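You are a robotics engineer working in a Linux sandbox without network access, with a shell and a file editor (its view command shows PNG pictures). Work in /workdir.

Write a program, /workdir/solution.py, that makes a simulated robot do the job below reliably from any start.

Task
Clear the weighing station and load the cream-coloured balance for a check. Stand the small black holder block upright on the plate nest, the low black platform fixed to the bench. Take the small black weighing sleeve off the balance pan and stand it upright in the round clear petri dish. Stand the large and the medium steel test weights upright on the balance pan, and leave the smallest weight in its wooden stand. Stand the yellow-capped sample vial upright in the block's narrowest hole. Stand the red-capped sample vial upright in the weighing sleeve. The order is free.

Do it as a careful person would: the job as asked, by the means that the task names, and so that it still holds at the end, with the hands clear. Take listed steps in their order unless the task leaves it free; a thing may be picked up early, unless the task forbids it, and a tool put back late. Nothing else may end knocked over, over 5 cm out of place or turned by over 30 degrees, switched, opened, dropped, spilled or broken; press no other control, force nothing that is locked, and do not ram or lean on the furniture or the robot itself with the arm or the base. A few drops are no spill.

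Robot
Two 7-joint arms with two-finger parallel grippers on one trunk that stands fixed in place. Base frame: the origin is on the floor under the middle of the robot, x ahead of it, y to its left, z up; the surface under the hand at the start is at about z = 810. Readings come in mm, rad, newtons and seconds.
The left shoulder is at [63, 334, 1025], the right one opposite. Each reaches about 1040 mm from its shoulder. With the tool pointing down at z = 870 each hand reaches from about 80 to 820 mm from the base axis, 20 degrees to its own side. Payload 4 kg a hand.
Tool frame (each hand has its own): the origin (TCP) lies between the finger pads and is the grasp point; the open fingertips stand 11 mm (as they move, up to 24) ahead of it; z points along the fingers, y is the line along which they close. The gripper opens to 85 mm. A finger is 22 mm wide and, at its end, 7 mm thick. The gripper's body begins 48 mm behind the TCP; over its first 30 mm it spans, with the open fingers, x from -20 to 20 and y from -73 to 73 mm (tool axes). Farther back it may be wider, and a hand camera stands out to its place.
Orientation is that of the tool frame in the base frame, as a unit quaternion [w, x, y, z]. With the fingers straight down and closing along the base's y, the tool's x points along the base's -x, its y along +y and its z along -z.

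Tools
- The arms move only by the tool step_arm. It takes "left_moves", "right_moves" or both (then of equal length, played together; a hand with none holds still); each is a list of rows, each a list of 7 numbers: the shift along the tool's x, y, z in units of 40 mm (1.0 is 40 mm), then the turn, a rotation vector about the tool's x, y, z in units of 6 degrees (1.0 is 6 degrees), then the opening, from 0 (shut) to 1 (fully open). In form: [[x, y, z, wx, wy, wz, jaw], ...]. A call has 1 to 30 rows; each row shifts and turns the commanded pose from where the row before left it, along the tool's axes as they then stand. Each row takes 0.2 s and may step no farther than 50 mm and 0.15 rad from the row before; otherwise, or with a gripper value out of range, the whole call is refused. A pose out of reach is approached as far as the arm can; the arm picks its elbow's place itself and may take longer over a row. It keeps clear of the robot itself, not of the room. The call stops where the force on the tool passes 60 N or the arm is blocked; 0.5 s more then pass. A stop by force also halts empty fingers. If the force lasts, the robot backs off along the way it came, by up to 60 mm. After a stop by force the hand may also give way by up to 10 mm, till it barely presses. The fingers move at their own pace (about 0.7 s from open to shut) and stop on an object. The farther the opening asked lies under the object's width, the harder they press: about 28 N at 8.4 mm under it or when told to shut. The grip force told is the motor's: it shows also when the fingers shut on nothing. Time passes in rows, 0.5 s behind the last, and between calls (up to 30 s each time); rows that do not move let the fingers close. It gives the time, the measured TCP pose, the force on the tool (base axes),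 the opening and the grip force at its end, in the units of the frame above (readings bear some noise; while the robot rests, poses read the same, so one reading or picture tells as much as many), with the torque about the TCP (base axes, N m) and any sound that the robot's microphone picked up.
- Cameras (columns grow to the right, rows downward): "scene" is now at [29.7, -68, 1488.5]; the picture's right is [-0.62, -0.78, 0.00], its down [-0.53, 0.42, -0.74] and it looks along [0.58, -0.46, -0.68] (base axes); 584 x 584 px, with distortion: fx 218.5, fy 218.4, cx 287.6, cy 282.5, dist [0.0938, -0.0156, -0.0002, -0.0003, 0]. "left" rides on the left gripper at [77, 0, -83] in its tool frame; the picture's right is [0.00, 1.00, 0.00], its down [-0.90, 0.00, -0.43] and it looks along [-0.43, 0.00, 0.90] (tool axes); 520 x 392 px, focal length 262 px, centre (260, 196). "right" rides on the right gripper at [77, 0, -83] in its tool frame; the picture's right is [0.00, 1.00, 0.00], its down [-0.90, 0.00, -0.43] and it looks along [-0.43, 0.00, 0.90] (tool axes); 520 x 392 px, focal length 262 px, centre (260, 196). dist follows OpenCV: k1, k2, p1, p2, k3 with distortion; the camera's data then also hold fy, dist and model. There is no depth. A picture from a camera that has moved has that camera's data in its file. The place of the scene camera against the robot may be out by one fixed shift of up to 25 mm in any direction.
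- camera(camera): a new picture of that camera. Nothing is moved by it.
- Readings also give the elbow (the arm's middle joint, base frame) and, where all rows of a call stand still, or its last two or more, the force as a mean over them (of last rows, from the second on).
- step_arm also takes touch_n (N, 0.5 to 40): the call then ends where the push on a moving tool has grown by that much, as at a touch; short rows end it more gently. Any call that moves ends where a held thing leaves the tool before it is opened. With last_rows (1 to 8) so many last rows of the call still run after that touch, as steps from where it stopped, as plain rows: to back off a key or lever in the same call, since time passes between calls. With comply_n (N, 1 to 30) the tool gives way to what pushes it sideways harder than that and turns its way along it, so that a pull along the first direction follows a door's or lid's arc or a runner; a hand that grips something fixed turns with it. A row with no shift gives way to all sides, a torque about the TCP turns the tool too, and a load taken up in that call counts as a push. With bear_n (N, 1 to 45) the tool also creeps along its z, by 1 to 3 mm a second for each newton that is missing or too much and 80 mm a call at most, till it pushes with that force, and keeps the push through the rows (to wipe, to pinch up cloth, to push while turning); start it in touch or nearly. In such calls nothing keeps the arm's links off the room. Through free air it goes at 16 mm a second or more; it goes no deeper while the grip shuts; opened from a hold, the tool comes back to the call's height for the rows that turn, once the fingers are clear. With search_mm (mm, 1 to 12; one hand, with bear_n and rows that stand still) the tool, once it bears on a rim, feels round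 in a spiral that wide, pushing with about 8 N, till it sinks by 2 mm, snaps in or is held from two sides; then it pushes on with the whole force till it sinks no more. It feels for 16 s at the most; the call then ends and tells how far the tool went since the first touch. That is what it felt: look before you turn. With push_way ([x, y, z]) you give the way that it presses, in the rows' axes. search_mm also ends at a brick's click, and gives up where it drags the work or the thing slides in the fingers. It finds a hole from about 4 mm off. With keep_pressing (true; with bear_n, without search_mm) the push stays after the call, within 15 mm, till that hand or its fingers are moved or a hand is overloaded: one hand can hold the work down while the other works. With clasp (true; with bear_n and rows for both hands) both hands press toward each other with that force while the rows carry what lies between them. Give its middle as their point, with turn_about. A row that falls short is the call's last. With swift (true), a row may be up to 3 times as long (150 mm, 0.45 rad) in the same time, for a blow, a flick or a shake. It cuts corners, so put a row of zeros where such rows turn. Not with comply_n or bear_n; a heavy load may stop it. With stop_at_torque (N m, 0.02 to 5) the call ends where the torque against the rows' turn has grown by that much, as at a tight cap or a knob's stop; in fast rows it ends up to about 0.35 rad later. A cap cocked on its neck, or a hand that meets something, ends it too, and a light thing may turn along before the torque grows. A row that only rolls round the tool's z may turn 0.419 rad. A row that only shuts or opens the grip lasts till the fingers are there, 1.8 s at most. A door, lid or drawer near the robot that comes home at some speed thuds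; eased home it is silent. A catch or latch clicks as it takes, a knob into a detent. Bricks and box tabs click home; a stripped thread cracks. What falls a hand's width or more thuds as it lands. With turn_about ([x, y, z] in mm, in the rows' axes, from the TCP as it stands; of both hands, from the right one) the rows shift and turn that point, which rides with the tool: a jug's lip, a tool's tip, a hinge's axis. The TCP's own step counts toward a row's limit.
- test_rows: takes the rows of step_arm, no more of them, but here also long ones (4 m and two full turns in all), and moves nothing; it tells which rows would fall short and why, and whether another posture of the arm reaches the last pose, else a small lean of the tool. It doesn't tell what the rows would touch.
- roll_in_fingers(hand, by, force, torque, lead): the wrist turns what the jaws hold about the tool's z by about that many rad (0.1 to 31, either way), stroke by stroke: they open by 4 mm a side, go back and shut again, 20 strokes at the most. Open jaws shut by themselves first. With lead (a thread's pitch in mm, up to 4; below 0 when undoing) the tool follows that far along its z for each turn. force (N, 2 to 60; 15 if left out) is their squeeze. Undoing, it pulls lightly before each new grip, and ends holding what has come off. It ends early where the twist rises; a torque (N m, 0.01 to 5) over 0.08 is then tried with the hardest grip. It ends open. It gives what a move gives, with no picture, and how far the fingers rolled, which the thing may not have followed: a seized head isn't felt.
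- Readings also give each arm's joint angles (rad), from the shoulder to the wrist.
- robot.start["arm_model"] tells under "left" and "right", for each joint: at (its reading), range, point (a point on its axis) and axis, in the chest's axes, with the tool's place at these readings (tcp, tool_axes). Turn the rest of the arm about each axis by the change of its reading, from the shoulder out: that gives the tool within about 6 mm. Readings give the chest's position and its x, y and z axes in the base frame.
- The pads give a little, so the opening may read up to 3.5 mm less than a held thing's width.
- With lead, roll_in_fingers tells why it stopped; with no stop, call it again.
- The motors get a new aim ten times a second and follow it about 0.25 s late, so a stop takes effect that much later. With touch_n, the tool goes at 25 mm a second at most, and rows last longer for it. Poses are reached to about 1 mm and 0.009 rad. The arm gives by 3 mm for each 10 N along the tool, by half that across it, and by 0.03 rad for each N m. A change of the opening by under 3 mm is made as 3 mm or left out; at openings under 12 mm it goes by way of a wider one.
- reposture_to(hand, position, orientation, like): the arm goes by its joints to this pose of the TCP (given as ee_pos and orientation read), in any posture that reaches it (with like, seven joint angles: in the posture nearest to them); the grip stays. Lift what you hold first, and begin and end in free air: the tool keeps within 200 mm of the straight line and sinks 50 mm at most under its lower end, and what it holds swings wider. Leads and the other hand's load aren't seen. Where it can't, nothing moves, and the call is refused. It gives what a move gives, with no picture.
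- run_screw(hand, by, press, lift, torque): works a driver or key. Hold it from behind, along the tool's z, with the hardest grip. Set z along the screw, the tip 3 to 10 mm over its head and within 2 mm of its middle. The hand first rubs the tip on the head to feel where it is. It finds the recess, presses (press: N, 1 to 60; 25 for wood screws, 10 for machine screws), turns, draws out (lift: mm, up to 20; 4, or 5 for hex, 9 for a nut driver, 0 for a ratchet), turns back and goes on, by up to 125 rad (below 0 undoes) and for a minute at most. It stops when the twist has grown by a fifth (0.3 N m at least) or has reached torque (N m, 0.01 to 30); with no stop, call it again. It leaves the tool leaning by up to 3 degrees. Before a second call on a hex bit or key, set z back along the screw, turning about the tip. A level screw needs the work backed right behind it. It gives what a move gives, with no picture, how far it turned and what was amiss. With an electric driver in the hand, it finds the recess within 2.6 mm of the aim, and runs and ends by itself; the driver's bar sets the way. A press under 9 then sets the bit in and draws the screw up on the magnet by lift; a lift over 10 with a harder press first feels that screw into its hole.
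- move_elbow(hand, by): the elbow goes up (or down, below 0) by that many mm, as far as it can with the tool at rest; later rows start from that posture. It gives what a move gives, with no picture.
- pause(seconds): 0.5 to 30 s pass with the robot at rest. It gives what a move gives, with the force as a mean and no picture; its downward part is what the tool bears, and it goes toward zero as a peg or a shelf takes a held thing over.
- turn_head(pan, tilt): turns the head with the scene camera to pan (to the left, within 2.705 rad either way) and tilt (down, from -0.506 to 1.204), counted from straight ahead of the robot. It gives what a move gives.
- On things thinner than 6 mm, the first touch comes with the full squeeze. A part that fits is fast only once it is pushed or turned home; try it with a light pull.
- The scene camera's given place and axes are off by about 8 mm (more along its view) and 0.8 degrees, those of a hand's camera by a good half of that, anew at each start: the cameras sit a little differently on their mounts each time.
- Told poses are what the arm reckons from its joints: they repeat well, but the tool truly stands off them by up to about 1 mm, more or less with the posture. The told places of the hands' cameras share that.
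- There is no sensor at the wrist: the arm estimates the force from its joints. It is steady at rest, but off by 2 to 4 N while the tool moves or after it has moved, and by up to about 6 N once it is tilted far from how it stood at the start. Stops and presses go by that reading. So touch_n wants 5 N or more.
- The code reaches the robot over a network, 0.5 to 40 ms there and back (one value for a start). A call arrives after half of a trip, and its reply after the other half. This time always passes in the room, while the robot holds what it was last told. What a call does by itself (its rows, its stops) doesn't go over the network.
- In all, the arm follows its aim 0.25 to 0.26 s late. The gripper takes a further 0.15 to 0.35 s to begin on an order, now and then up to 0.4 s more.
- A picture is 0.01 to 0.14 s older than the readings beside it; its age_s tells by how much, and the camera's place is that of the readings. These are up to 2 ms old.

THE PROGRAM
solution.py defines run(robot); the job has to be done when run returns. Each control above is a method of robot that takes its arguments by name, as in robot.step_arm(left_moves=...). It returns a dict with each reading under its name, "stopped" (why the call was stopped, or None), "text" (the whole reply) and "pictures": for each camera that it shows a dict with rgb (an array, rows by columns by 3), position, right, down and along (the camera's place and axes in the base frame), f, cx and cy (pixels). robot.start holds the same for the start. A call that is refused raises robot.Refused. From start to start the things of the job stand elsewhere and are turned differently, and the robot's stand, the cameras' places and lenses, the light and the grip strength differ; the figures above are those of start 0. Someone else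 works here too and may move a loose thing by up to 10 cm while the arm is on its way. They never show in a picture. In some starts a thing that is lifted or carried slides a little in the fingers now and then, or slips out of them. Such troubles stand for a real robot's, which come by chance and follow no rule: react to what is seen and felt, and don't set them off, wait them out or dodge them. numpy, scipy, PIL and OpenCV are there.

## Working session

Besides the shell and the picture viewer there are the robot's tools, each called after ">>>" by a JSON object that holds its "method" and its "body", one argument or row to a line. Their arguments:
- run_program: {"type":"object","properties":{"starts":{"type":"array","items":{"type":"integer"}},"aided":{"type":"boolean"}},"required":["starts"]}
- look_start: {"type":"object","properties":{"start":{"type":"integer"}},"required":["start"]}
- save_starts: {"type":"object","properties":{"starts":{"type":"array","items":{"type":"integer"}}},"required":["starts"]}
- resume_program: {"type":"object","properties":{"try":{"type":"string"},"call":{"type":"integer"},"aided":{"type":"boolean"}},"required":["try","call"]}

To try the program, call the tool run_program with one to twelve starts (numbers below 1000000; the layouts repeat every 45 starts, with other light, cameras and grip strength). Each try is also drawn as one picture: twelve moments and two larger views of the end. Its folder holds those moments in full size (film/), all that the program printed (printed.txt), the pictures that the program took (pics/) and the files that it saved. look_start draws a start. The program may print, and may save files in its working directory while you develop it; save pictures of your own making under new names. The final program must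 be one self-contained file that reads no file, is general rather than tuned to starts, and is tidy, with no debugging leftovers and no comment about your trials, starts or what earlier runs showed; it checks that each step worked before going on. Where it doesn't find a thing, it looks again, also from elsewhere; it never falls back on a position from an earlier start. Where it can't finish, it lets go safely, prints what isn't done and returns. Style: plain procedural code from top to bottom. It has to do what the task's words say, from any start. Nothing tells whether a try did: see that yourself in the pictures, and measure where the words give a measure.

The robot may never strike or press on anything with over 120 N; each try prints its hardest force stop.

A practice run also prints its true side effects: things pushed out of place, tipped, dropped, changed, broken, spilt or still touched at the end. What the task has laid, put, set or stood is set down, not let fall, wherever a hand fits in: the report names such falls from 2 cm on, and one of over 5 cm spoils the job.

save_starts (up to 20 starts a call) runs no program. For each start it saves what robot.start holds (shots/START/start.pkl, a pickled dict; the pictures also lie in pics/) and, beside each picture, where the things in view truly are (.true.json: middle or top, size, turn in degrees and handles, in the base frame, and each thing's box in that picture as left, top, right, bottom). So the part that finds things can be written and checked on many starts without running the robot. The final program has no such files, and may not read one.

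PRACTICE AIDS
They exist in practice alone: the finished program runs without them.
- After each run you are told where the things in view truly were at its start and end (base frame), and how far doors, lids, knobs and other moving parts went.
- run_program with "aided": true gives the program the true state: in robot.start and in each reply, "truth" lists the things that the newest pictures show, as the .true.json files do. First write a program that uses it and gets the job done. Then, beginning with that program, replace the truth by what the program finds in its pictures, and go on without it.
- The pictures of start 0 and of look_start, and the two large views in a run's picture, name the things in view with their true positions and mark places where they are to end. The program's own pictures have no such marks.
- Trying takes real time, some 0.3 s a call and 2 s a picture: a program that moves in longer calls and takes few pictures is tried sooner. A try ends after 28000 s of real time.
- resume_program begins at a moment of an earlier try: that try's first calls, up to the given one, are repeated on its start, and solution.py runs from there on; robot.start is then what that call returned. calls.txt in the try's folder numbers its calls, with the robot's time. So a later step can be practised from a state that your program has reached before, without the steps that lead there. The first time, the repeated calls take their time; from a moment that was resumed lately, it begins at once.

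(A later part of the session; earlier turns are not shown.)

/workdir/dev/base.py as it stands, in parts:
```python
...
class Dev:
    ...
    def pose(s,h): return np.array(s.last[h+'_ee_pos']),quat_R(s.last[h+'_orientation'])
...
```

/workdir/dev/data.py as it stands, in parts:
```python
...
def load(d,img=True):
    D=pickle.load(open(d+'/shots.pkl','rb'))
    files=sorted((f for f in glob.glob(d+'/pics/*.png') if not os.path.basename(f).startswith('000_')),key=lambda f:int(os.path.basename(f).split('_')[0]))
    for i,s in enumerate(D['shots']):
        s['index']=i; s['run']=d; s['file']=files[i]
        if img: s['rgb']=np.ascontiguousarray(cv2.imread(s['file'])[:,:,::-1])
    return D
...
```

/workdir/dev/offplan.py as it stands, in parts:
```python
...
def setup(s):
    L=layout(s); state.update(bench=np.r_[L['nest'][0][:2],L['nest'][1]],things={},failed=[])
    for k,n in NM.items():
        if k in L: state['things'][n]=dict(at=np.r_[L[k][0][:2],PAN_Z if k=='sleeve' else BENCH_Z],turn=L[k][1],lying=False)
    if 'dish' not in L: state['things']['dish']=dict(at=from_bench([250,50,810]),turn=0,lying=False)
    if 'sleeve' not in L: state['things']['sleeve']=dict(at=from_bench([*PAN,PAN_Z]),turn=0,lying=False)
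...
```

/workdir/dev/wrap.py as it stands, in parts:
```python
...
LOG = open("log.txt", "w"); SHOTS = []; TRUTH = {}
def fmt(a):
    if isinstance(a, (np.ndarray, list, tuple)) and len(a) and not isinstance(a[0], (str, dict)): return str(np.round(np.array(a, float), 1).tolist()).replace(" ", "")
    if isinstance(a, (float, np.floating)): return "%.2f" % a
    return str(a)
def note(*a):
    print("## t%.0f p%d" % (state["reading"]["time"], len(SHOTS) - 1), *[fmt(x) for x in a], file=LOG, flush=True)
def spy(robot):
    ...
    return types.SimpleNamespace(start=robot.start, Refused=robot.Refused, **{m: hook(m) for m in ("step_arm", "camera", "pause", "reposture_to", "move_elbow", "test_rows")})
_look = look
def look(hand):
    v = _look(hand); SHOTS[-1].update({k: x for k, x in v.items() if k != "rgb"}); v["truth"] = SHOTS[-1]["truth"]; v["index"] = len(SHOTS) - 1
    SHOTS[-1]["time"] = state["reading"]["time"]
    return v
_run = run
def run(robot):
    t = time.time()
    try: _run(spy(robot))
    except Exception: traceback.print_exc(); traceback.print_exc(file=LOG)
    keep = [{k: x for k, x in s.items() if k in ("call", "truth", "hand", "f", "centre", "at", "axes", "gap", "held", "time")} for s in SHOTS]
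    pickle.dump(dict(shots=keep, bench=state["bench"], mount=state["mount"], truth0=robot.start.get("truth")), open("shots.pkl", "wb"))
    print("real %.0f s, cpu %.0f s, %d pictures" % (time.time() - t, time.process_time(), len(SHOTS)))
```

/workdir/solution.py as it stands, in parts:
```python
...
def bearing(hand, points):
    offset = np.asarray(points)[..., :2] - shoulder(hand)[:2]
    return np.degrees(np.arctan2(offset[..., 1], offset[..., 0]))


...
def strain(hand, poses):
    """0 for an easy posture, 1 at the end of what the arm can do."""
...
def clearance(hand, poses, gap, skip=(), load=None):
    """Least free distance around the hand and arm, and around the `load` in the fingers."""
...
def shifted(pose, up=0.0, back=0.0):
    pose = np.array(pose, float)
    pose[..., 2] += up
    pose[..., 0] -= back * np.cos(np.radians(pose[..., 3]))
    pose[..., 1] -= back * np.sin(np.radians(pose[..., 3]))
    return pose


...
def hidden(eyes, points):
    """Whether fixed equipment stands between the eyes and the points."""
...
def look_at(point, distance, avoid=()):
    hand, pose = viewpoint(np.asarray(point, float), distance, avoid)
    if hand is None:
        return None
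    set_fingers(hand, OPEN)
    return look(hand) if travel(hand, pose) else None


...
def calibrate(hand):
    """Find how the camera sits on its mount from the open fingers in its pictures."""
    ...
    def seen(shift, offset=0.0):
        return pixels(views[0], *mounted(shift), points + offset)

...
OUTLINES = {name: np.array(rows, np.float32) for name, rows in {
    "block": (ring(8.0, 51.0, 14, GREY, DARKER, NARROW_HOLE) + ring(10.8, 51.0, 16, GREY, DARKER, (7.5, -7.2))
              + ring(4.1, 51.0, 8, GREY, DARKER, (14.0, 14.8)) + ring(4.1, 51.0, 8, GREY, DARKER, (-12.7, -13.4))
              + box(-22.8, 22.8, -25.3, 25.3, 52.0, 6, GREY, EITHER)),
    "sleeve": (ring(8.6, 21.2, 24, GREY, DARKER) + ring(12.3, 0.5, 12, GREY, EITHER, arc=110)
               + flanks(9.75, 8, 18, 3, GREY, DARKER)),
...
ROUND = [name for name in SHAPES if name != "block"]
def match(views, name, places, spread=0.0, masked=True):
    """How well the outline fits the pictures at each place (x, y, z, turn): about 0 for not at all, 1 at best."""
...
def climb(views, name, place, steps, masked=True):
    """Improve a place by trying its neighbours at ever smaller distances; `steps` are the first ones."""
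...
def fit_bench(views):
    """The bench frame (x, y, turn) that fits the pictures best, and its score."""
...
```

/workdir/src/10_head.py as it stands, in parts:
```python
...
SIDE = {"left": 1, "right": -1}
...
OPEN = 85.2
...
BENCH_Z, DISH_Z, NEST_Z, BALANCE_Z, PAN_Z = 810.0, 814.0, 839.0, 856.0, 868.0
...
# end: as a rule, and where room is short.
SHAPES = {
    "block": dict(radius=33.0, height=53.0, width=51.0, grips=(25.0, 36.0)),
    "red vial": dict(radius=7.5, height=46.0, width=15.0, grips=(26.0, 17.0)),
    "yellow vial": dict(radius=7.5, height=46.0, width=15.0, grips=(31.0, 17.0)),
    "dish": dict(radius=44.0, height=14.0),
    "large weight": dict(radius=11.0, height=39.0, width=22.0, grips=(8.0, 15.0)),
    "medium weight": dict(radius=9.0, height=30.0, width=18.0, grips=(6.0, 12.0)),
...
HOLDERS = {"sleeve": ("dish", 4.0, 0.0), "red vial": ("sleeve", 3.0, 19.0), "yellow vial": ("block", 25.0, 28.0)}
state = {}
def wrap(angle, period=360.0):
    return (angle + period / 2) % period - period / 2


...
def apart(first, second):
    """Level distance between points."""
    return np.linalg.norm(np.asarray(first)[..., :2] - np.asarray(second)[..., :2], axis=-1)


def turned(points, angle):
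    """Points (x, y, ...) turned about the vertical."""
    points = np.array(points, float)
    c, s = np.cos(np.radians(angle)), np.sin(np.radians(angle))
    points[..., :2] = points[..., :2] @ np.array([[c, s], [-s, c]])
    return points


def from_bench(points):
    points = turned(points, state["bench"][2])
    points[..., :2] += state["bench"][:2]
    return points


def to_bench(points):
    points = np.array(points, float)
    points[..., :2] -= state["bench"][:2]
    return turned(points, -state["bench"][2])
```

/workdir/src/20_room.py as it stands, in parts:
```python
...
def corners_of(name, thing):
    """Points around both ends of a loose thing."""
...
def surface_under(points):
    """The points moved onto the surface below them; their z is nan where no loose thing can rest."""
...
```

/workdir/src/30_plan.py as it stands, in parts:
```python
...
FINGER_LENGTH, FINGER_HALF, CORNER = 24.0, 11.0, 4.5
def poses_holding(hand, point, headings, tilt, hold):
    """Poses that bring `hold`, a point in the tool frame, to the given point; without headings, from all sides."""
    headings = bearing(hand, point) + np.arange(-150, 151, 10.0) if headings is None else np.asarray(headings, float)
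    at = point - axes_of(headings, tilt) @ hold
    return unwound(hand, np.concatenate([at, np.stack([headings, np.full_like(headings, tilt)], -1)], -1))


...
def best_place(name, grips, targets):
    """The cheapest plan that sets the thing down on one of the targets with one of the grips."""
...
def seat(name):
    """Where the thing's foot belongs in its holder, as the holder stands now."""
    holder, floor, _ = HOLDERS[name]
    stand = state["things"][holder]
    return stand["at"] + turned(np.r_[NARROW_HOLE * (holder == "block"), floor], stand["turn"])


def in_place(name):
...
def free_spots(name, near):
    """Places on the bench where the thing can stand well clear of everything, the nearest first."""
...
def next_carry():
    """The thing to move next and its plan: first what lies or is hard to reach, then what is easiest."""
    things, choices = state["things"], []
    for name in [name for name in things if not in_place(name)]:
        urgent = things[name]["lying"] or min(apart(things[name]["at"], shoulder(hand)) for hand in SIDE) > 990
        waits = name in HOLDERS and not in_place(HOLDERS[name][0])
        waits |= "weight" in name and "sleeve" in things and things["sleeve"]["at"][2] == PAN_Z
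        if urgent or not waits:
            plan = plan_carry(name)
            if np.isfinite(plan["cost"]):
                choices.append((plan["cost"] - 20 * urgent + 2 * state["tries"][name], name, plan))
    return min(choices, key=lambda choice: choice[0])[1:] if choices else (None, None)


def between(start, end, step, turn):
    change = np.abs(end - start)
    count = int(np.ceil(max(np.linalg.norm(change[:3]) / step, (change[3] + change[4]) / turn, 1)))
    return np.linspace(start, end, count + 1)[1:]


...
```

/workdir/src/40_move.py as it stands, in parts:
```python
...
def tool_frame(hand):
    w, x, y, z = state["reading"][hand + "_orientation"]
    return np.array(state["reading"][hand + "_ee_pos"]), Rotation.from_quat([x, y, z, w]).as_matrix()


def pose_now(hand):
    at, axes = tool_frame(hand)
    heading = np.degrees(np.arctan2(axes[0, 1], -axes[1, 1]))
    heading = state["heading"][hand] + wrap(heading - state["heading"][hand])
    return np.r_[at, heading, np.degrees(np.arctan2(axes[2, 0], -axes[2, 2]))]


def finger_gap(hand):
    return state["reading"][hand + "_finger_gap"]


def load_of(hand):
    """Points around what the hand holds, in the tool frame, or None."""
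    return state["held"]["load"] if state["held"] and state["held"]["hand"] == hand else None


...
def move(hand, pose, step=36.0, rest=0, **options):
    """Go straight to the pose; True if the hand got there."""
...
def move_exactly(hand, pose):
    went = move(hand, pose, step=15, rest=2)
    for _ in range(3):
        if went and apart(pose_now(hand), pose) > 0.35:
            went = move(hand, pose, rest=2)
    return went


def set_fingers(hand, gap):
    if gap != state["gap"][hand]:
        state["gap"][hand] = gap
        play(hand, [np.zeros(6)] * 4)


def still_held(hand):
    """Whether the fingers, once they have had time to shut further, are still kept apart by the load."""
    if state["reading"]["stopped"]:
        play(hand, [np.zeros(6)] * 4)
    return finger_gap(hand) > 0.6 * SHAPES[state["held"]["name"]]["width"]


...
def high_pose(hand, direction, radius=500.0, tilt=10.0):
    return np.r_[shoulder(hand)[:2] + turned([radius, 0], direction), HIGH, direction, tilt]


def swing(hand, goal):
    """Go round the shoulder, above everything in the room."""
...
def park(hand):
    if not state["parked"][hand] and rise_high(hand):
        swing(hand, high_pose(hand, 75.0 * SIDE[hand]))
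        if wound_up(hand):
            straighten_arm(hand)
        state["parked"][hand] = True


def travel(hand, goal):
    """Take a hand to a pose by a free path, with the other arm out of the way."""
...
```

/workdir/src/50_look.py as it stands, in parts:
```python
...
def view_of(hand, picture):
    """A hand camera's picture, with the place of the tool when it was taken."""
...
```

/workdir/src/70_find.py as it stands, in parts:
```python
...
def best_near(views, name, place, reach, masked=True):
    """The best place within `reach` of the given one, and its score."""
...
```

View /workdir/runs/008_start1/film.png

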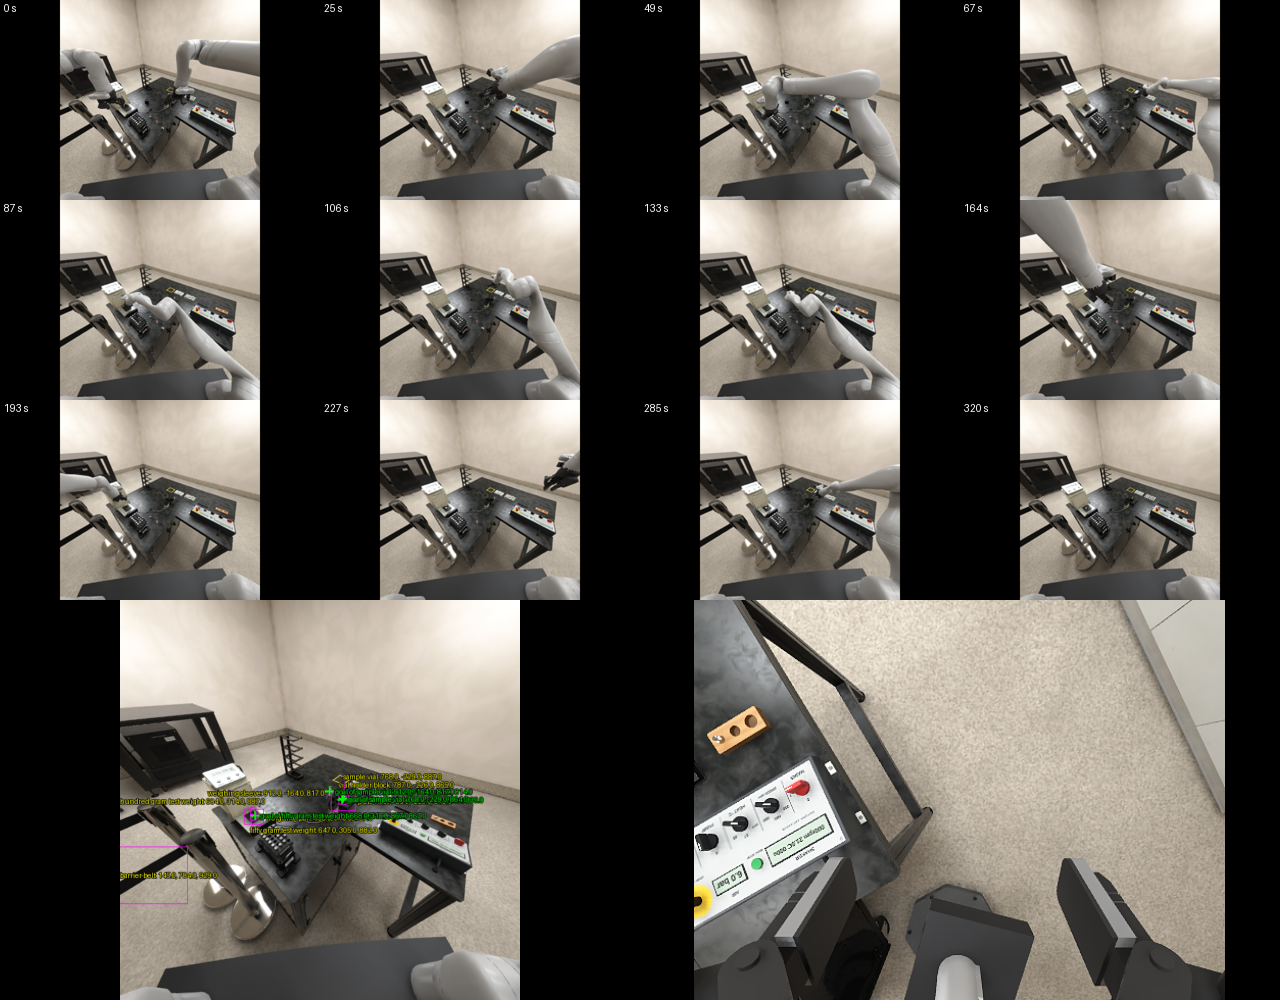

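```bash
cd /workdir; cat > src/80_search.py <<'E'
# ---------------------------------------------------------------- finding the loose things

# The least score at which an outline counts as seen.
LEAST = {"block": 0.25, "dish": 0.18, "large weight": 0.24, "medium weight": 0.24, "sleeve": 0.34, "filled sleeve": 0.38,
         "red vial": 0.2, "yellow vial": 0.18}
RIVAL = {"large weight": "medium weight", "medium weight": "large weight"}

# In the bench frame: the corners of the area searched, points that cover it, and places that are easily hidden.
WORK_AREA = np.array([[-166, -300], [480, 588]])
SURVEY = [(-70, 500), (-40, 330), (-70, 150), (-40, -60), (130, -130), (300, -80), (340, 110), (150, 100),
          (140, 290), (330, 290), (280, 470), (110, 540)]
NOOKS = [(40, 565), (170, 500), (45, 435), (-80, 500), (30, 150), (-50, 120), (140, 380), (300, 560), (420, 330), (420, 60)]


def middle_of(name, thing):
    return corners_of(name, thing).mean(0)


def outline_of(name, thing):
    vial = state["things"].get("red vial")
    if thing["lying"]:
        return "lying " + name
    if name == "sleeve" and vial and not vial["lying"] and apart(vial["at"], thing["at"]) < 5:
        return "filled sleeve"
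    return name


def measure(name, thing, views, reach=7, masked=True):
    """How surely the views show the thing near this place (1 is just enough), and where exactly."""
    outline = outline_of(name, thing)
    place, score = best_near(views, outline, np.r_[thing["at"], thing["turn"]], reach, masked)
    return score / LEAST[outline], dict(thing, at=place[:3], turn=place[3])


def forget(name):
    if name in state["things"]:
        state["lost"][name] = state["things"].pop(name)["at"]


def track(name, views):
    """Update a thing's place from the views, or count it as lost if they don't show it there."""
    sureness, thing = measure(name, state["things"][name], views)
    if sureness < 1:
        forget(name)
        return False
    state["things"][name] = thing
    return True


def resting_spots(name, centre, radius, step):
    """A grid of points around the centre on which the thing could rest."""
    offsets = np.arange(-radius, radius + 0.1, step)
    spots = np.column_stack([a.ravel() for a in np.meshgrid(offsets, offsets)])
    spots = spots[apart(spots, [0, 0]) <= radius] + centre[:2]
    spots = surface_under(spots[((to_bench(spots) > WORK_AREA[0]) & (to_bench(spots) < WORK_AREA[1])).all(1)])
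    for other, thing in state["things"].items():
        if "dish" not in (name, other):
            spots = spots[apart(spots, thing["at"]) > 0.7 * (SHAPES[name]["radius"] + SHAPES[other]["radius"])]
    return spots[np.isfinite(spots[:, 2])]


def guesses(name, views, centre, radius, lying):
    """The few places around the centre where the thing's outline fits best."""
    outline = "lying " + name if lying else name
    step, turns = (3.0, [0]) if outline in ROUND else (4.0, np.arange(0, 360, 15.0))
    spots = resting_spots(name, centre, radius, step)
    if outline not in OUTLINES or not len(spots):
        return []
    places = np.column_stack([np.repeat(spots, len(turns), 0), np.tile(turns, len(spots))])
    scores, found = match(views, outline, places, 0.8 * step), []
    for _ in range(5):
        best = places[scores.argmax()]
        found.append(dict(at=best[:3], turn=best[3], lying=lying))
        scores[(apart(places, best) < 15) & (abs(wrap(places[:, 3] - best[3])) < 40)] = -1
    return found


def judge(name, thing, views, reach):
    """As measure, but less sure of a weight that looks more like the other one."""
    sureness, thing = measure(name, thing, views, reach)
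    if name in RIVAL and RIVAL[name] not in state["things"]:
        sureness -= 2 * max(measure(RIVAL[name], thing, views, 5)[0] - sureness, 0)
    return sureness, thing


def identify(name, views, centre, radius, postures=(False, True)):
    """Seek a thing around the centre in the views, and take a closer look at what seems to be it."""
    things = state["things"]
    options = [thing for lying in postures for thing in guesses(name, views, centre, radius, lying)]
    if "vial" in name and HOLDERS[name][0] in things:
        options.append(dict(at=seat(name), turn=0.0, lying=False))
    if name == "sleeve" and "red vial" in things:
        options.append(dict(things["red vial"], at=surface_under(things["red vial"]["at"][None])[0]))
    options = sorted((judge(name, thing, views, 3) for thing in options), key=lambda option: -option[0])
    for sureness, thing in options[:2]:
        if 0.85 < sureness < 2:
            closer = look_at(middle_of(name, thing), 170, 2)
            sureness, thing = judge(name, thing, closer or views, 7)
        if sureness > 1.15:
            things[name] = thing
            state["lost"].pop(name, None)
            return


def missing():
    return [name for name in SHAPES if name in state["lost"]]


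def search_around(point, names):
    views = look_at(point, 260, 2)
    for name in names:
        identify(name, views, point, 150)


def survey():
    return [view for x, y in SURVEY for view in look_at(from_bench([x, y, BENCH_Z + 20]), 300)]


def identify_all(views, postures):
    for name in missing():
        identify(name, views, from_bench(WORK_AREA.mean(0)), 560, postures)


def search_nooks():
    for x, y in NOOKS + SURVEY:
        if missing():
            search_around(from_bench([x, y, BENCH_Z + 20]), missing())
    state["lost"].clear()


def find_lost():
    """Look for lost things where they were last, then all over the bench, then into every nook."""
    for name in missing():
        search_around(state["lost"][name] + [0, 0, 15], [name])
    if missing():
        identify_all(survey(), (False, True))
    search_nooks()


def find_bench():
    """Find the station from above with one hand's camera, and with the other's if that fails."""
    views = []
    for hand in ("right", "left") if state["robot"].start["head pan, tilt"][0] < 0.3 else ("left", "right"):
        state["parked"][hand] = False
        for direction in (45, 5, -35):
            swing(hand, high_pose(hand, direction * SIDE[hand], 620, 40))
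            views.append(look(hand))
        calibrate(hand)
        state["bench"], score = fit_bench(views)
        if score > 0.24:
            return True
        park(hand)
    return False


def find_everything():
    views = survey()
    for hand in SIDE:
        calibrate(hand)
    place, _ = climb(views, "bench", np.insert(state["bench"], 2, 0), [1.6, 1.6, 0, 0.2])
    state["bench"] = place[[0, 1, 3]]
    identify_all(views, (False,))
    search_nooks()


E
cat > src/90_job.py <<'E'
# ---------------------------------------------------------------- picking up and setting down

# Where to try a vial over its hole, ahead of and beside the place seen, until it goes in.
HOPS = [(0, 0), (1.6, 0), (-1.6, 0), (0, 1.5), (0, -1.5), (3.2, 0), (-3.2, 0), (1.6, 1.5), (-1.6, -1.5), (1.6, -1.5),
        (-1.6, 1.5), (4.8, 0), (-4.8, 0), (0, 3), (0, -3)]


def first_free(hand, pose, offsets, gap):
    """The pose shifted by the first of the offsets (up, back) that leaves the arm some ease and room."""
    options = np.array([shifted(pose, up, back) for up, back in offsets])
    good = (strain(hand, options) < 0.97) & (clearance(hand, options, gap, load=load_of(hand)) > 7)
    return options[good.argmax() if good.any() else -1]


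def headroom(name, thing, pose):
    """How far the hand must rise from the pose for its fingers to be well over the thing."""
    tilt = np.radians(pose[4])
    tips = pose[2] - FINGER_LENGTH * np.cos(tilt) - FINGER_HALF * abs(np.sin(tilt))
    return corners_of(name, thing)[:, 2].max() + 10 - tips


def let_go(hand, gap, rise):
    set_fingers(hand, gap)
    state["held"] = None
    move(hand, shifted(pose_now(hand), rise), step=10)


def pick_up(name, plan):
    """Close in on the thing, looking again on the way, and grip it; True if it is in the hand."""
    hand, pick, planned = plan["hand"], plan["pick"], state["things"][name]
    over, views = headroom(name, planned, pick), []
    start = first_free(hand, pick, [(over + 45, 45), (over + 45, 0), (over + 25, 30), (over + 15, 0), (over, 0)], plan["gap"])
    if not travel(hand, start):
        return False
    set_fingers(hand, plan["gap"])
    for _ in range(2):
        views.append(look(hand))
        if not (track(name, views[-1:]) and track(name, views)):
            return False
        thing = state["things"][name]
        heading = plan["pick"][3] + thing["turn"] - planned["turn"]
        pick = poses_holding(hand, thing["at"], [heading], pick[4], plan["hold"])[0]
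        if not move(hand, shifted(pick, over), step=20, rest=1):
            return False
    if not move(hand, pick, step=4, rest=1, touch_n=12):
        move(hand, shifted(pose_now(hand), over), step=10)
        forget(name)
        return False
    set_fingers(hand, 0.0)
    if abs(finger_gap(hand) - SHAPES[name]["width"]) > 6:
        let_go(hand, plan["gap"], over)
        forget(name)
        return False
    at, axes = tool_frame(hand)
    plan["place_hold"] = (plan["place_hold"] + (thing["at"] - at) @ axes - plan["hold"]) * [1, 0, 1]
    state["held"] = dict(name=name, hand=hand, load=(corners_of(name, thing) - at) @ axes, turn=thing["turn"] - heading)
    del state["things"][name]
    move(hand, shifted(pose_now(hand), 15), step=5)
    return True


def touch_down(hand, pose, force=6):
    """Go down toward the pose until the load twice meets something at one height; how far above it that is."""
    last = np.inf
    for _ in range(5):
        move(hand, pose, step=1.5, touch_n=force)
        height = pose_now(hand)[2] - pose[2]
        if not state["reading"]["stopped"] or last - height < 1.2 or not still_held(hand):
            break
        last = height
        move(hand, shifted(pose_now(hand), 2.5))
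    return height


def lower_into(hand, place, depth):
    """Lower the load to its place, feeling for the hole if there is one; how far above the place it rests."""
    height = depth + 12
    for ahead, aside in HOPS if depth else HOPS[:1]:
        aim = place + np.r_[turned([ahead, aside], place[3]), 0, 0, 0]
        move(hand, shifted(aim, height), step=5, touch_n=12)
        if state["reading"]["stopped"] or not move_exactly(hand, shifted(aim, height)):
            return pose_now(hand)[2] - place[2]
        rest = touch_down(hand, shifted(aim, -10)) - 10
        if not depth or not still_held(hand):
            break
        if rest < depth - 4:
            return rest if rest < 5 else touch_down(hand, shifted(aim, -10), 12) - 10
        height = rest + 3.5
        move(hand, shifted(pose_now(hand), 3.5))
    return rest


def aim_at_holder(name, plan):
    """Look at the holder and at a vial in the fingers, and correct the plan; False if the holder is gone."""
    hand, view = plan["hand"], look(plan["hand"])
    if not track(HOLDERS[name][0], [view]):
        return False
    if "vial" in name:
        at, axes = tool_frame(hand)
        sureness, vial = measure(name, dict(at=at + axes @ plan["place_hold"], turn=0.0, lying=False), [view], masked=False)
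        if sureness > 1:
            plan["place_hold"] = (vial["at"] - at) @ axes
    plan["target"] = seat(name)
    return True


def set_down(name, plan, leeway):
    """Carry the load to the plan's target and let go once it rests there, at most `leeway` too high."""
    hand, into = plan["hand"], plan["final"] and name in HOLDERS
    depth, heading = HOLDERS[name][2] if into else 0, plan["place"][3]
    offsets = [(22, 38), (35, 38), (22, 25), (35, 20)] if into else []
    hover = first_free(hand, shifted(plan["place"], depth), offsets + [(30, 0), (18, 0)], finger_gap(hand))
    if not (travel(hand, hover) and still_held(hand)) or into and not aim_at_holder(name, plan):
        return
    place = poses_holding(hand, plan["target"], [heading], plan["place_tilt"], plan["place_hold"])[0]
    if not move(hand, np.r_[place[:2], hover[2], place[3:]], step=12):
        return
    rest = lower_into(hand, place, depth)
    if not still_held(hand):
        return
    if rest > leeway:
        move(hand, shifted(pose_now(hand), 15), step=5)
        return
    thing = dict(at=plan["target"], turn=state["held"]["turn"] + heading, lying=plan["lying"])
    let_go(hand, plan["gap"], headroom(name, thing, pose_now(hand)))
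    state["things"][name] = thing
    views = [look(hand)]
    track(name, views)
    if into and name != "red vial":
        track(HOLDERS[name][0], views)


def carry(name, plan):
    """Move one thing as planned; if it can't be set down there, stand it on a free spot of the bench."""
    hand, origin = plan["hand"], state["things"][name]["at"]
    state["tries"][name] += 1
    if not pick_up(name, plan):
        state["failed"].append(dict(hand=hand, pose=plan["pick"]))
        return
    if still_held(hand):
        set_down(name, plan, 9)
    if state["held"] and still_held(hand):
        state["failed"].append(dict(hand=hand, pose=plan["place"]))
        spots = [spot for spot in free_spots(name, pose_now(hand)) if all(apart(spot, at) > 160 for at in state["lost"].values())]
        for spot in spots[:12] + [origin]:
            aside = best_place(name, [dict(plan, final=False)], [spot])
            if np.isfinite(aside["cost"]) and state["held"] and still_held(hand):
                set_down(name, aside, 35)
    if state["held"]:
        if still_held(hand):
            touch_down(hand, shifted(pose_now(hand), BENCH_Z - pose_now(hand)[2]))
            let_go(hand, plan["gap"], 50)
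        else:
            let_go(hand, 0.0, 40)
        state["lost"][name] = np.r_[pose_now(hand)[:2], BENCH_Z]


# ---------------------------------------------------------------- the job

def begin(robot):
    """Raise and park both arms, and learn from their first pictures how the hand cameras sit."""
    state.clear()
    state.update({"robot": robot, "reading": robot.start, "bench": None, "things": {}, "lost": dict.fromkeys(SHAPES),
                  "held": None, "failed": [], "tries": dict.fromkeys(SHAPES, 0), "heading": {}, "gap": dict.fromkeys(SIDE, OPEN),
                  "parked": dict.fromkeys(SIDE, False), "told mount": {}, "mount": {}, "finger views": {"left": [], "right": []}})
    for hand in SIDE:
        view_of(hand, robot.start["pictures"][hand])
        spin = np.degrees(robot.start[hand + "_joint angles"][6])
        state["heading"][hand] = bearing(hand, tool_frame(hand)[0]) - SIDE[hand] * spin
    for hand in SIDE:
        move(hand, high_pose(hand, bearing(hand, pose_now(hand))))
        look(hand)
    for hand in SIDE:
        park(hand)
        look(hand)
        calibrate(hand)


def check_work():
    """Look at every thing again from two sides; what isn't where it should be counts as lost."""
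    things = state["things"]
    for names in (("dish", "red vial", "sleeve"), ("block", "yellow vial"), ("large weight", "medium weight")):
        placed = [name for name in names if in_place(name)]
        views = look_at(np.mean([middle_of(name, things[name]) for name in placed], 0), 190, 2) if placed else []
        for name in placed if views else []:
            track(name, views)


def run(robot):
    begin(robot)
    if not find_bench():
        print("Nothing is done: the weighing station was not found.")
        return
    find_everything()
    checked = False
    for _ in range(40):
        name, plan = next_carry()
        if name:
            carry(name, plan)
        elif checked:
            break
        else:
            check_work()
        checked = not name
        find_lost()
    for hand in SIDE:
        park(hand)
    undone = [name + (" is not in its place" if name in state["things"] else " was not found") for name in SHAPES if not in_place(name)]
    print("Not done: " + "; ".join(undone) + "." if undone else "Everything is in its place.")
E
python3 - <<'E'
import re
p='/workdir/src/10_head.py'; s=open(p).read()
s=s.replace('''    "dish": dict(radius=44.0, height=14.0),\n''','').replace('''SHAPES = {\n''','''SHAPES = {\n    "dish": dict(radius=44.0, height=14.0),\n''')
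open(p,'w').write(s)
p='/workdir/src/30_plan.py'; s=open(p).read()
s=s.replace('''for name in [name for name in things if not in_place(name)]:''','''for name in [name for name in things if not in_place(name) and state["tries"][name] < 9]:''')
open(p,'w').write(s)
p='/workdir/src/40_move.py'; s=open(p).read()
s=s.replace('''    return finger_gap(hand) > 0.6 * SHAPES[state["held"]["name"]]["width"]''','''    return finger_gap(hand) > 5''')
open(p,'w').write(s)
E
cat > dev/build.sh <<'E'
#!/bin/bash
cd /workdir
if [ "$1" = final ]; then cat src/[1-9]*.py > solution.py
else cat src/[1-9]*.py dev/wrap.py $1 > solution.py; fi
python3 -c "import ast;ast.parse(open('/workdir/solution.py').read())"
E
python3 - <<'E'
import sys,pickle,glob; sys.path.insert(0,'/workdir/dev')
exec(open('/workdir/dev/offplan.py').read().split("if __name__")[0])
exec(open('/workdir/src/40_move.py').read())
worst=[]
for s in range(45):
    setup(s); st=pickle.load(open(f'/workdir/shots/{s}/start.pkl','rb')); state['reading']=st; state['heading']={}
    for h in SIDE:
        state['heading'][h]=bearing(h,tool_frame(h)[0])-SIDE[h]*np.degrees(st[h+'_joint angles'][6])
        p=pose_now(h); P=np.vstack([p,between(p,high_pose(h,bearing(h,p)),10,5)]); c=clearance(h,P,OPEN)
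        worst.append((round(float(c.min())),round(float(c[0])),s,h,np.round(p).tolist(),round(float(bearing(h,p)))))
for w in sorted(worst)[:6]: print(w)
print(sorted({(w[3],w[5]//10*10) for w in worst}))
E
```

```text
(35, 35, 0, 'left', [541.0, -53.0, 1076.0, -180.0, 0.0], -39)
(35, 35, 0, 'right', [329.0, -501.0, 1129.0, -180.0, 0.0], -32)
(35, 35, 1, 'left', [467.0, 278.0, 1089.0, -180.0, 0.0], -7)
(35, 35, 1, 'right', [432.0, -156.0, 1126.0, 180.0, -0.0], 25)
(35, 35, 2, 'left', [451.0, -88.0, 1044.0, -180.0, 0.0], -47)
(35, 35, 2, 'right', [394.0, -472.0, 1167.0, -180.0, 0.0], -23)
[('left', -60), ('left', -50), ('left', -40), ('left', -30), ('left', -20), ('left', -10), ('left', 20), ('right', -50), ('right', -40), ('right', -30), ('right', -20), ('right', -10), ('right', 10), ('right', 20), ('right', 30), ('right', 40), ('right', 50)]
```

```bash
cd /workdir; python3 - <<'E'
p='/workdir/src/90_job.py'; s=open(p).read()
s=s.replace('''    for hand in SIDE:
        move(hand, high_pose(hand, bearing(hand, pose_now(hand))))
        look(hand)
    for hand in SIDE:
        park(hand)
''','''    for hand in SIDE:
        move(hand, high_pose(hand, bearing(hand, pose_now(hand))))
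        look(hand)
        park(hand)
''')
open(p,'w').write(s)
p='/workdir/dev/wrap.py'; s=open(p).read()
i=s.index('_look = look')
s=s[:i]+'''_look = look
def look(hand):
    v = _look(hand); SHOTS[-1].update({k: x for k, x in v.items() if k != "rgb"}); v["truth"] = SHOTS[-1]["truth"]; v["index"] = len(SHOTS) - 1
    SHOTS[-1]["time"] = state["reading"]["time"]; SHOTS[-1]["held"] = state["held"] and state["held"]["name"]
    return v
KEY = {'block': 'vial holder block', 'sleeve': 'weighing sleeve', 'large weight': 'hundred gram test weight', 'medium weight': 'fifty gram test weight', 'red vial': 'sample vial', 'yellow vial': 'sample vial', 'dish': 'petri dish'}
def err(name, thing, views):
    c = [t for t in views[-1].get("truth") or [] if t["name"] == KEY[name]]
    if not c: return ""
    m = middle_of(name, thing); t = min(c, key=lambda t: apart(t.get("centre", t.get("top")), m))
    return "err" + fmt(m[:2] - np.array(t.get("centre", t.get("top"))[:2])) + (" tilt %s" % t["tilt"] if t.get("tilt") else "") + (" dturn %.1f" % wrap(thing["turn"] - t["yaw"]) if name == "block" else "")
def traced(fn, before=None, after=None):
    f = globals()[fn]
    def g(*a, **k):
        if before: note(">", fn, *before(*a, **k))
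        r = f(*a, **k)
        if after: note("<", fn, *after(r, *a, **k))
        return r
    globals()[fn] = g
_measure = measure
def measure(name, thing, views, reach=7, masked=True):
    s, t = _measure(name, thing, views, reach, masked)
    if reach == 7 or s > 0.85 and reach == 3: note("  measure", outline_of(name, t), "views", len(views), "r", reach, "sure", s, "bench", to_bench(t["at"]), "shift", t["at"][:2] - thing["at"][:2], err(name, t, views), "" if masked else "in hand")
    return s, t
traced("carry", lambda n, p: (n, p["hand"], "pick", p["pick"], "place", p["place"], "cost", p["cost"], "final", p["final"], "gap", p["gap"]))
traced("pick_up", None, lambda r, n, p: (r, finger_gap(p["hand"])))
traced("set_down", lambda n, p, l: (n, l), lambda r, n, p, l: ("held", bool(state["held"]), finger_gap(p["hand"])))
traced("touch_down", None, lambda r, *a: (r - 10,))
traced("forget", lambda n: (n,))
traced("identify", None, lambda r, n, *a: (n, n in state["things"]))
traced("fit_bench", None, lambda r, v: r)
traced("check_work", lambda: ())
traced("straighten_arm", lambda h: (h,))
traced("search_around", lambda p, n: (to_bench(p), n))
_travel, _route = travel, route
def travel(hand, goal):
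    r = _travel(hand, goal)
    if not r: note("TRAVEL FAILED", hand, goal, pose_now(hand))
    return r
def route(hand, start, goal, gap, load=None):
    r = _route(hand, start, goal, gap, load)
    if r is None: note("NO ROUTE", hand, start, goal)
    return r
_run = run
def run(robot):
    t = time.time()
    try: _run(spy(robot))
    except Exception: traceback.print_exc(); traceback.print_exc(file=LOG)
    keep = [{k: x for k, x in s.items() if k in ("call", "truth", "hand", "f", "centre", "at", "axes", "gap", "held", "time", "load")} for s in SHOTS]
    pickle.dump(dict(shots=keep, bench=state["bench"], mount=state["mount"], truth0=robot.start.get("truth")), open("shots.pkl", "wb"))
    print("sim %.0f s, cpu %.0f s, %d pictures, tries %s" % (state["reading"]["time"], time.process_time(), len(SHOTS), "".join(map(str, state["tries"].values()))))
'''
open(p,'w').write(s)
E
dev/build.sh; python3 -c "
import numpy as np
exec(open('/workdir/solution.py').read().split('# ======================= development')[0])
print('ok')"; python3 -m pyflakes solution.py 2>&1 | head
```

```text
ok
python3.13: No module named pyflakes
```

>>> {"method": "run_program", "body": {
  "starts": [1,6,15,23],
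  "aided": true
}}

```text
start 1: the program ran to its end; ended at 655 s after 406 calls; force stops 0; side effects: none; picture: runs/010_start1/film.png
truly, at the start (base frame, mm): vial holder block middle [791.0, 100.0, 836.0], turned 8.0 degrees; plate nest top [786.0, -226.0, 839.0], turned 45.0 degrees; weighing sleeve top [696.0, 325.0, 871.0], turned -129.0 degrees; petri dish top [911.0, -163.0, 814.0], turned 33.0 degrees; hundred gram test weight middle [418.0, -69.0, 829.0], turned 144.0 degrees; weighing pan top [668.0, 310.0, 868.0], turned 45.0 degrees; fifty gram test weight middle [554.0, 46.0, 825.0], turned -16.0 degrees; sample vial middle [822.0, -278.0, 833.0], turned -4.0 degrees; holder block narrow hole top [777.0, 111.0, 835.0], turned 8.0 degrees; sample vial middle [485.0, -18.0, 833.0], turned -13.0 degrees; vial cap middle [478.0, 206.0, 946.0], turned -69.0 degrees; vial cap middle [465.0, 192.0, 946.0], turned -44.0 degrees; vial cap middle [493.0, 191.0, 946.0], turned -91.0 degrees; vial cap middle [451.0, 177.0, 946.0], turned -13.0 degrees; vial cap middle [507.0, 178.0, 946.0], turned -120.0 degrees; glass vial middle [478.0, 206.0, 926.0], turned -69.0 degrees
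truly, at the end (base frame, mm): vial holder block middle [786.0, -224.0, 865.0], turned 49.0 degrees; plate nest top [786.0, -226.0, 839.0], turned 45.0 degrees; weighing sleeve top [913.0, -163.0, 817.0], turned 165.0 degrees; petri dish top [911.0, -163.0, 814.0], turned 33.0 degrees; hundred gram test weight middle [688.0, 317.0, 887.0], turned 158.0 degrees; weighing pan top [668.0, 310.0, 867.0], turned 45.0 degrees; fifty gram test weight middle [648.0, 305.0, 882.0], turned -38.0 degrees; holder block narrow hole top [768.0, -224.0, 864.0], turned 49.0 degrees; sample vial middle [913.0, -163.0, 840.0], turned 11.0 degrees; barrier belt middle [145.0, 784.0, 929.0], its own corners [[-156.0, 1076.0, 905.0], [447.0, 492.0, 905.0], [447.0, 492.0, 955.0], [-156.0, 1076.0, 955.0]], 8% lying open; barrier belt middle [366.0, 1052.0, 929.0], its own corners [[84.0, 1323.0, 905.0], [648.0, 781.0, 905.0], [648.0, 781.0, 955.0], [84.0, 1323.0, 955.0]], 8% lying open; mains switch middle [442.0, -684.0, 862.0], turned to 90.0 degrees (shut 0.0, open 90.0)
truly, parts that move: balance power key slides from 0 (shut) to 2 (open) mm: -0 at the start, -0 to -0 on the way, -0 at the end; rear clamp jaw slides from -1 (shut) to 3 (open) mm: -1.1 at the start, -1.1 to -1.1 on the way, -1.1 at the end; front clamp jaw slides from -1 (shut) to 3 (open) mm: -1.1 at the start, -1.1 to -1.1 on the way, -1.1 at the end; emergency stop slides from 0 (shut) to 6 (open) mm: 0 at the start, 0 to 0 on the way, 0 at the end; clamp valve turns from 0 (shut) to 90 (open) degrees: 0 at the start, 0 to 0 on the way, 0 at the end; shaker run key slides from 0 (shut) to 2 (open) mm: -0 at the start, -0 to -0 on the way, -0 at the end; air pump switch turns from 0 (shut) to 90 (open) degrees: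 0 at the start, 0 to 0 on the way, 0 at the end; mains switch turns from 0 (shut) to 90 (open) degrees: 90 at the start, 90 to 90 on the way, 90 at the end
Everything is in its place.
sim 656 s, cpu 46 s, 75 pictures, tries 0111221

start 6: the program ran to its end; ended at 477 s after 310 calls; force stops 0; side effects: none; picture: runs/010_start6/film.png
truly, at the start (base frame, mm): vial holder block middle [534.0, 745.0, 836.0], turned -68.0 degrees; plate nest top [765.0, 447.0, 839.0], turned 90.0 degrees; weighing sleeve top [296.0, 728.0, 871.0], turned -44.0 degrees; petri dish top [702.0, 758.0, 814.0], turned -87.0 degrees; hundred gram test weight middle [567.0, 349.0, 829.0], turned -58.0 degrees; weighing pan top [303.0, 742.0, 868.0], turned 90.0 degrees; fifty gram test weight middle [444.0, 434.0, 825.0], turned -171.0 degrees; sample vial middle [763.0, 654.0, 833.0], turned 102.0 degrees; holder block narrow hole top [542.0, 762.0, 835.0], turned -68.0 degrees; sample vial middle [418.0, 361.0, 833.0], turned 56.0 degrees; vial cap middle [303.0, 494.0, 946.0], turned -72.0 degrees; vial cap middle [303.0, 514.0, 946.0], turned -76.0 degrees; vial cap middle [303.0, 474.0, 946.0], turned -118.0 degrees; vial cap middle [303.0, 534.0, 946.0], turned -161.0 degrees; vial cap middle [303.0, 454.0, 946.0], turned 142.0 degrees; vial cap middle [283.0, 474.0, 946.0], turned 83.0 degrees
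truly, at the end (base frame, mm): vial holder block middle [765.0, 447.0, 865.0], turned -121.0 degrees; plate nest top [765.0, 447.0, 839.0], turned 90.0 degrees; weighing sleeve top [703.0, 756.0, 817.0], turned -39.0 degrees; petri dish top [702.0, 758.0, 814.0], turned -87.0 degrees; hundred gram test weight middle [293.0, 763.0, 887.0], turned -48.0 degrees; weighing pan top [303.0, 742.0, 867.0], turned 90.0 degrees; fifty gram test weight middle [293.0, 727.0, 882.0], turned -53.0 degrees; sample vial middle [783.0, 451.0, 887.0], turned 86.0 degrees; holder block narrow hole top [783.0, 451.0, 864.0], turned -121.0 degrees; sample vial middle [703.0, 756.0, 840.0], turned 23.0 degrees; balance tare key middle [300.0, 865.0, 1065.0], slid to -0.0 (shut 0.0, open 2.0); balance calibrate key middle [345.0, 865.0, 1065.0], slid to -0.0 (shut 0.0, open 2.0); balance cable middle [392.0, 920.0, 954.0]; vial cap middle [243.0, 534.0, 946.0], turned -24.0 degrees; vial cap middle [263.0, 534.0, 946.0], turned -46.0 degrees; vial cap middle [283.0, 534.0, 946.0], turned -75.0 degrees
truly, parts that move: rear clamp jaw slides from -1 (shut) to 3 (open) mm: -1.1 at the start, -1.1 to -1.1 on the way, -1.1 at the end; balance calibrate key slides from 0 (shut) to 2 (open) mm: -0 at the start, -0 to -0 on the way, -0 at the end; balance power key slides from 0 (shut) to 2 (open) mm: -0 at the start, -0 to -0 on the way, -0 at the end; balance tare key slides from 0 (shut) to 2 (open) mm: -0 at the start, -0 to -0 on the way, -0 at the end; front clamp jaw slides from -1 (shut) to 3 (open) mm: -1.1 at the start, -1.1 to -1.1 on the way, -1.1 at the end; emergency stop slides from 0 (shut) to 6 (open) mm: 0 at the start, 0 to 0 on the way, 0 at the end; shaker run key slides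 from 0 (shut) to 2 (open) mm: -0 at the start, -0 to -0 on the way, -0 at the end; shaker heat dial turns from -60 (shut) to 60 (open) degrees: -60 at the start, -60 to -60 on the way, -60 at the end
Everything is in its place.
sim 476 s, cpu 38 s, 51 pictures, tries 0211111

start 15: the program ran to its end; ended at 794 s after 506 calls; force stops 0; side effects: none; picture: runs/010_start15/film.png
truly, at the start (base frame, mm): vial holder block middle [893.0, 281.0, 836.0], turned 30.0 degrees; plate nest top [822.0, -190.0, 839.0], turned 45.0 degrees; weighing sleeve top [675.0, 342.0, 871.0], turned -25.0 degrees; petri dish top [949.0, 14.0, 814.0], turned 91.0 degrees; hundred gram test weight middle [606.0, 49.0, 829.0], turned -80.0 degrees; weighing pan top [704.0, 346.0, 868.0], turned 45.0 degrees; fifty gram test weight middle [397.0, 109.0, 825.0], turned -59.0 degrees; sample vial middle [759.0, -246.0, 833.0], turned 103.0 degrees; holder block narrow hole top [876.0, 286.0, 835.0], turned 30.0 degrees; sample vial middle [535.0, 97.0, 833.0], turned 177.0 degrees; vial cap middle [457.0, 184.0, 946.0], turned -150.0 degrees; vial cap middle [471.0, 198.0, 946.0], turned -8.0 degrees; vial cap middle [443.0, 170.0, 946.0], turned 15.0 degrees; vial cap middle [486.0, 213.0, 946.0], turned -13.0 degrees; vial cap middle [500.0, 227.0, 946.0], turned -44.0 degrees; vial cap middle [514.0, 241.0, 946.0], turned -69.0 degrees
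truly, at the end (base frame, mm): vial holder block middle [824.0, -187.0, 865.0], turned -41.0 degrees; plate nest top [822.0, -190.0, 839.0], turned 45.0 degrees; weighing sleeve top [952.0, 16.0, 817.0], turned -32.0 degrees; petri dish top [949.0, 14.0, 814.0], turned 91.0 degrees; hundred gram test weight middle [727.0, 354.0, 887.0], turned -90.0 degrees; weighing pan top [704.0, 346.0, 867.0], turned 45.0 degrees; fifty gram test weight middle [686.0, 342.0, 882.0], turned -75.0 degrees; barrier belt middle [181.0, 819.0, 929.0], its own corners [[-121.0, 1111.0, 905.0], [482.0, 527.0, 905.0], [482.0, 527.0, 955.0], [-121.0, 1111.0, 955.0]], 8% lying open; barrier belt middle [402.0, 1087.0, 929.0], its own corners [[120.0, 1358.0, 905.0], [683.0, 816.0, 905.0], [683.0, 816.0, 955.0], [120.0, 1358.0, 955.0]], 8% lying open
truly, parts that move: emergency stop slides from 0 (shut) to 6 (open) mm: 0 at the start, 0 to 0 on the way, 0 at the end; shaker run key slides from 0 (shut) to 2 (open) mm: -0 at the start, -0 to -0 on the way, -0 at the end; clamp valve turns from 0 (shut) to 90 (open) degrees: 0 at the start, 0 to 0 on the way, 0 at the end; front clamp jaw slides from -1 (shut) to 3 (open) mm: -1.1 at the start, -1.1 to -1.1 on the way, -1.1 at the end; mains switch turns from 0 (shut) to 90 (open) degrees: 90 at the start, 90 to 90 on the way, 90 at the end; shaker speed dial turns from -60 (shut) to 60 (open) degrees: -60 at the start, -60 to -60 on the way, -60 at the end; shaker heat dial turns from -60 (shut) to 60 (open) degrees: -60 at the start, -60 to -60 on the way, -60 at the end; air pump switch turns from 0 (shut) to 90 (open) degrees: 0 at the start, 0 to 0 on the way, 0 at the end
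Everything is in its place.
sim 794 s, cpu 43 s, 63 pictures, tries 0222111

start 23: the program ran to its end; ended at 1161 s after 807 calls; force stops 0; side effects: sample tipped; picture: runs/010_start23/film.png
truly, at the start (base frame, mm): vial holder block middle [682.0, -378.0, 836.0], turned 79.0 degrees; plate nest top [346.0, -716.0, 839.0], turned 0.0 degrees; weighing sleeve top [629.0, -242.0, 871.0], turned 6.0 degrees; petri dish top [696.0, -765.0, 814.0], turned 75.0 degrees; hundred gram test weight middle [241.0, -539.0, 829.0], turned -22.0 degrees; weighing pan top [642.0, -253.0, 868.0], turned 0.0 degrees; fifty gram test weight middle [241.0, -167.0, 825.0], turned 134.0 degrees; sample vial middle [460.0, -648.0, 833.0], turned 161.0 degrees; holder block narrow hole top [666.0, -388.0, 835.0], turned 79.0 degrees; sample vial middle [404.0, -416.0, 833.0], turned 0.0 degrees; glass vial middle [337.0, -599.0, 962.0], turned 30.0 degrees; rear clamp jaw middle [337.0, -577.0, 925.0], slid to -1.1 (shut -1.0, open 3.0); vial cap middle [374.0, -193.0, 946.0], turned -53.0 degrees; vial cap middle [354.0, -193.0, 946.0], turned 165.0 degrees; vial cap middle [394.0, -193.0, 946.0], turned -58.0 degrees; vial cap middle [334.0, -193.0, 946.0], turned -30.0 degrees
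truly, at the end (base frame, mm): vial holder block middle [340.0, -715.0, 865.0], turned 44.0 degrees; plate nest top [346.0, -716.0, 839.0], turned 0.0 degrees; weighing sleeve top [696.0, -766.0, 817.0], turned -6.0 degrees; petri dish top [696.0, -765.0, 814.0], turned 75.0 degrees; hundred gram test weight middle [663.0, -265.0, 887.0], turned 60.0 degrees; weighing pan top [642.0, -253.0, 867.0], turned 0.0 degrees; fifty gram test weight middle [624.0, -244.0, 882.0], turned -170.0 degrees; sample vial middle [342.0, -842.0, 817.0], turned -123.0 degrees; holder block narrow hole top [321.0, -714.0, 864.0], turned 44.0 degrees; sample vial middle [695.0, -766.0, 840.0], turned 39.0 degrees; emergency stop middle [35.0, -719.0, 899.0], slid to 0.0 (shut 0.0, open 6.0); glass vial middle [337.0, -599.0, 962.0], turned 30.0 degrees; front clamp jaw middle [337.0, -620.0, 925.0], slid to -1.1 (shut -1.0, open 3.0); clamp valve middle [32.0, -795.0, 862.0], turned to 0.0 degrees (shut 0.0, open 90.0); sample vial middle [180.0, -915.0, 836.0], turned 19.0 degrees; sample vial middle [140.0, -915.0, 836.0], turned -12.0 degrees
truly, parts that move: rear clamp jaw slides from -1 (shut) to 3 (open) mm: -1.1 at the start, -1.1 to -1.1 on the way, -1.1 at the end; front clamp jaw slides from -1 (shut) to 3 (open) mm: -1.1 at the start, -1.1 to -1.1 on the way, -1.1 at the end; balance calibrate key slides from 0 (shut) to 2 (open) mm: -0 at the start, -0 to -0 on the way, -0 at the end; emergency stop slides from 0 (shut) to 6 (open) mm: 0 at the start, 0 to 0 on the way, 0 at the end; clamp valve turns from 0 (shut) to 90 (open) degrees: 0 at the start, 0 to 0 on the way, 0 at the end; balance tare key slides from 0 (shut) to 2 (open) mm: -0 at the start, -0 to -0 on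 the way, -0 at the end; balance power key slides from 0 (shut) to 2 (open) mm: -0 at the start, -0 to -0 on the way, -0 at the end; air pump switch turns from 0 (shut) to 90 (open) degrees: 0 at the start, 0 to 0 on the way, 0 at the end
Not done: yellow vial was not found.
sim 1161 s, cpu 56 s, 142 pictures, tries 0112111
```

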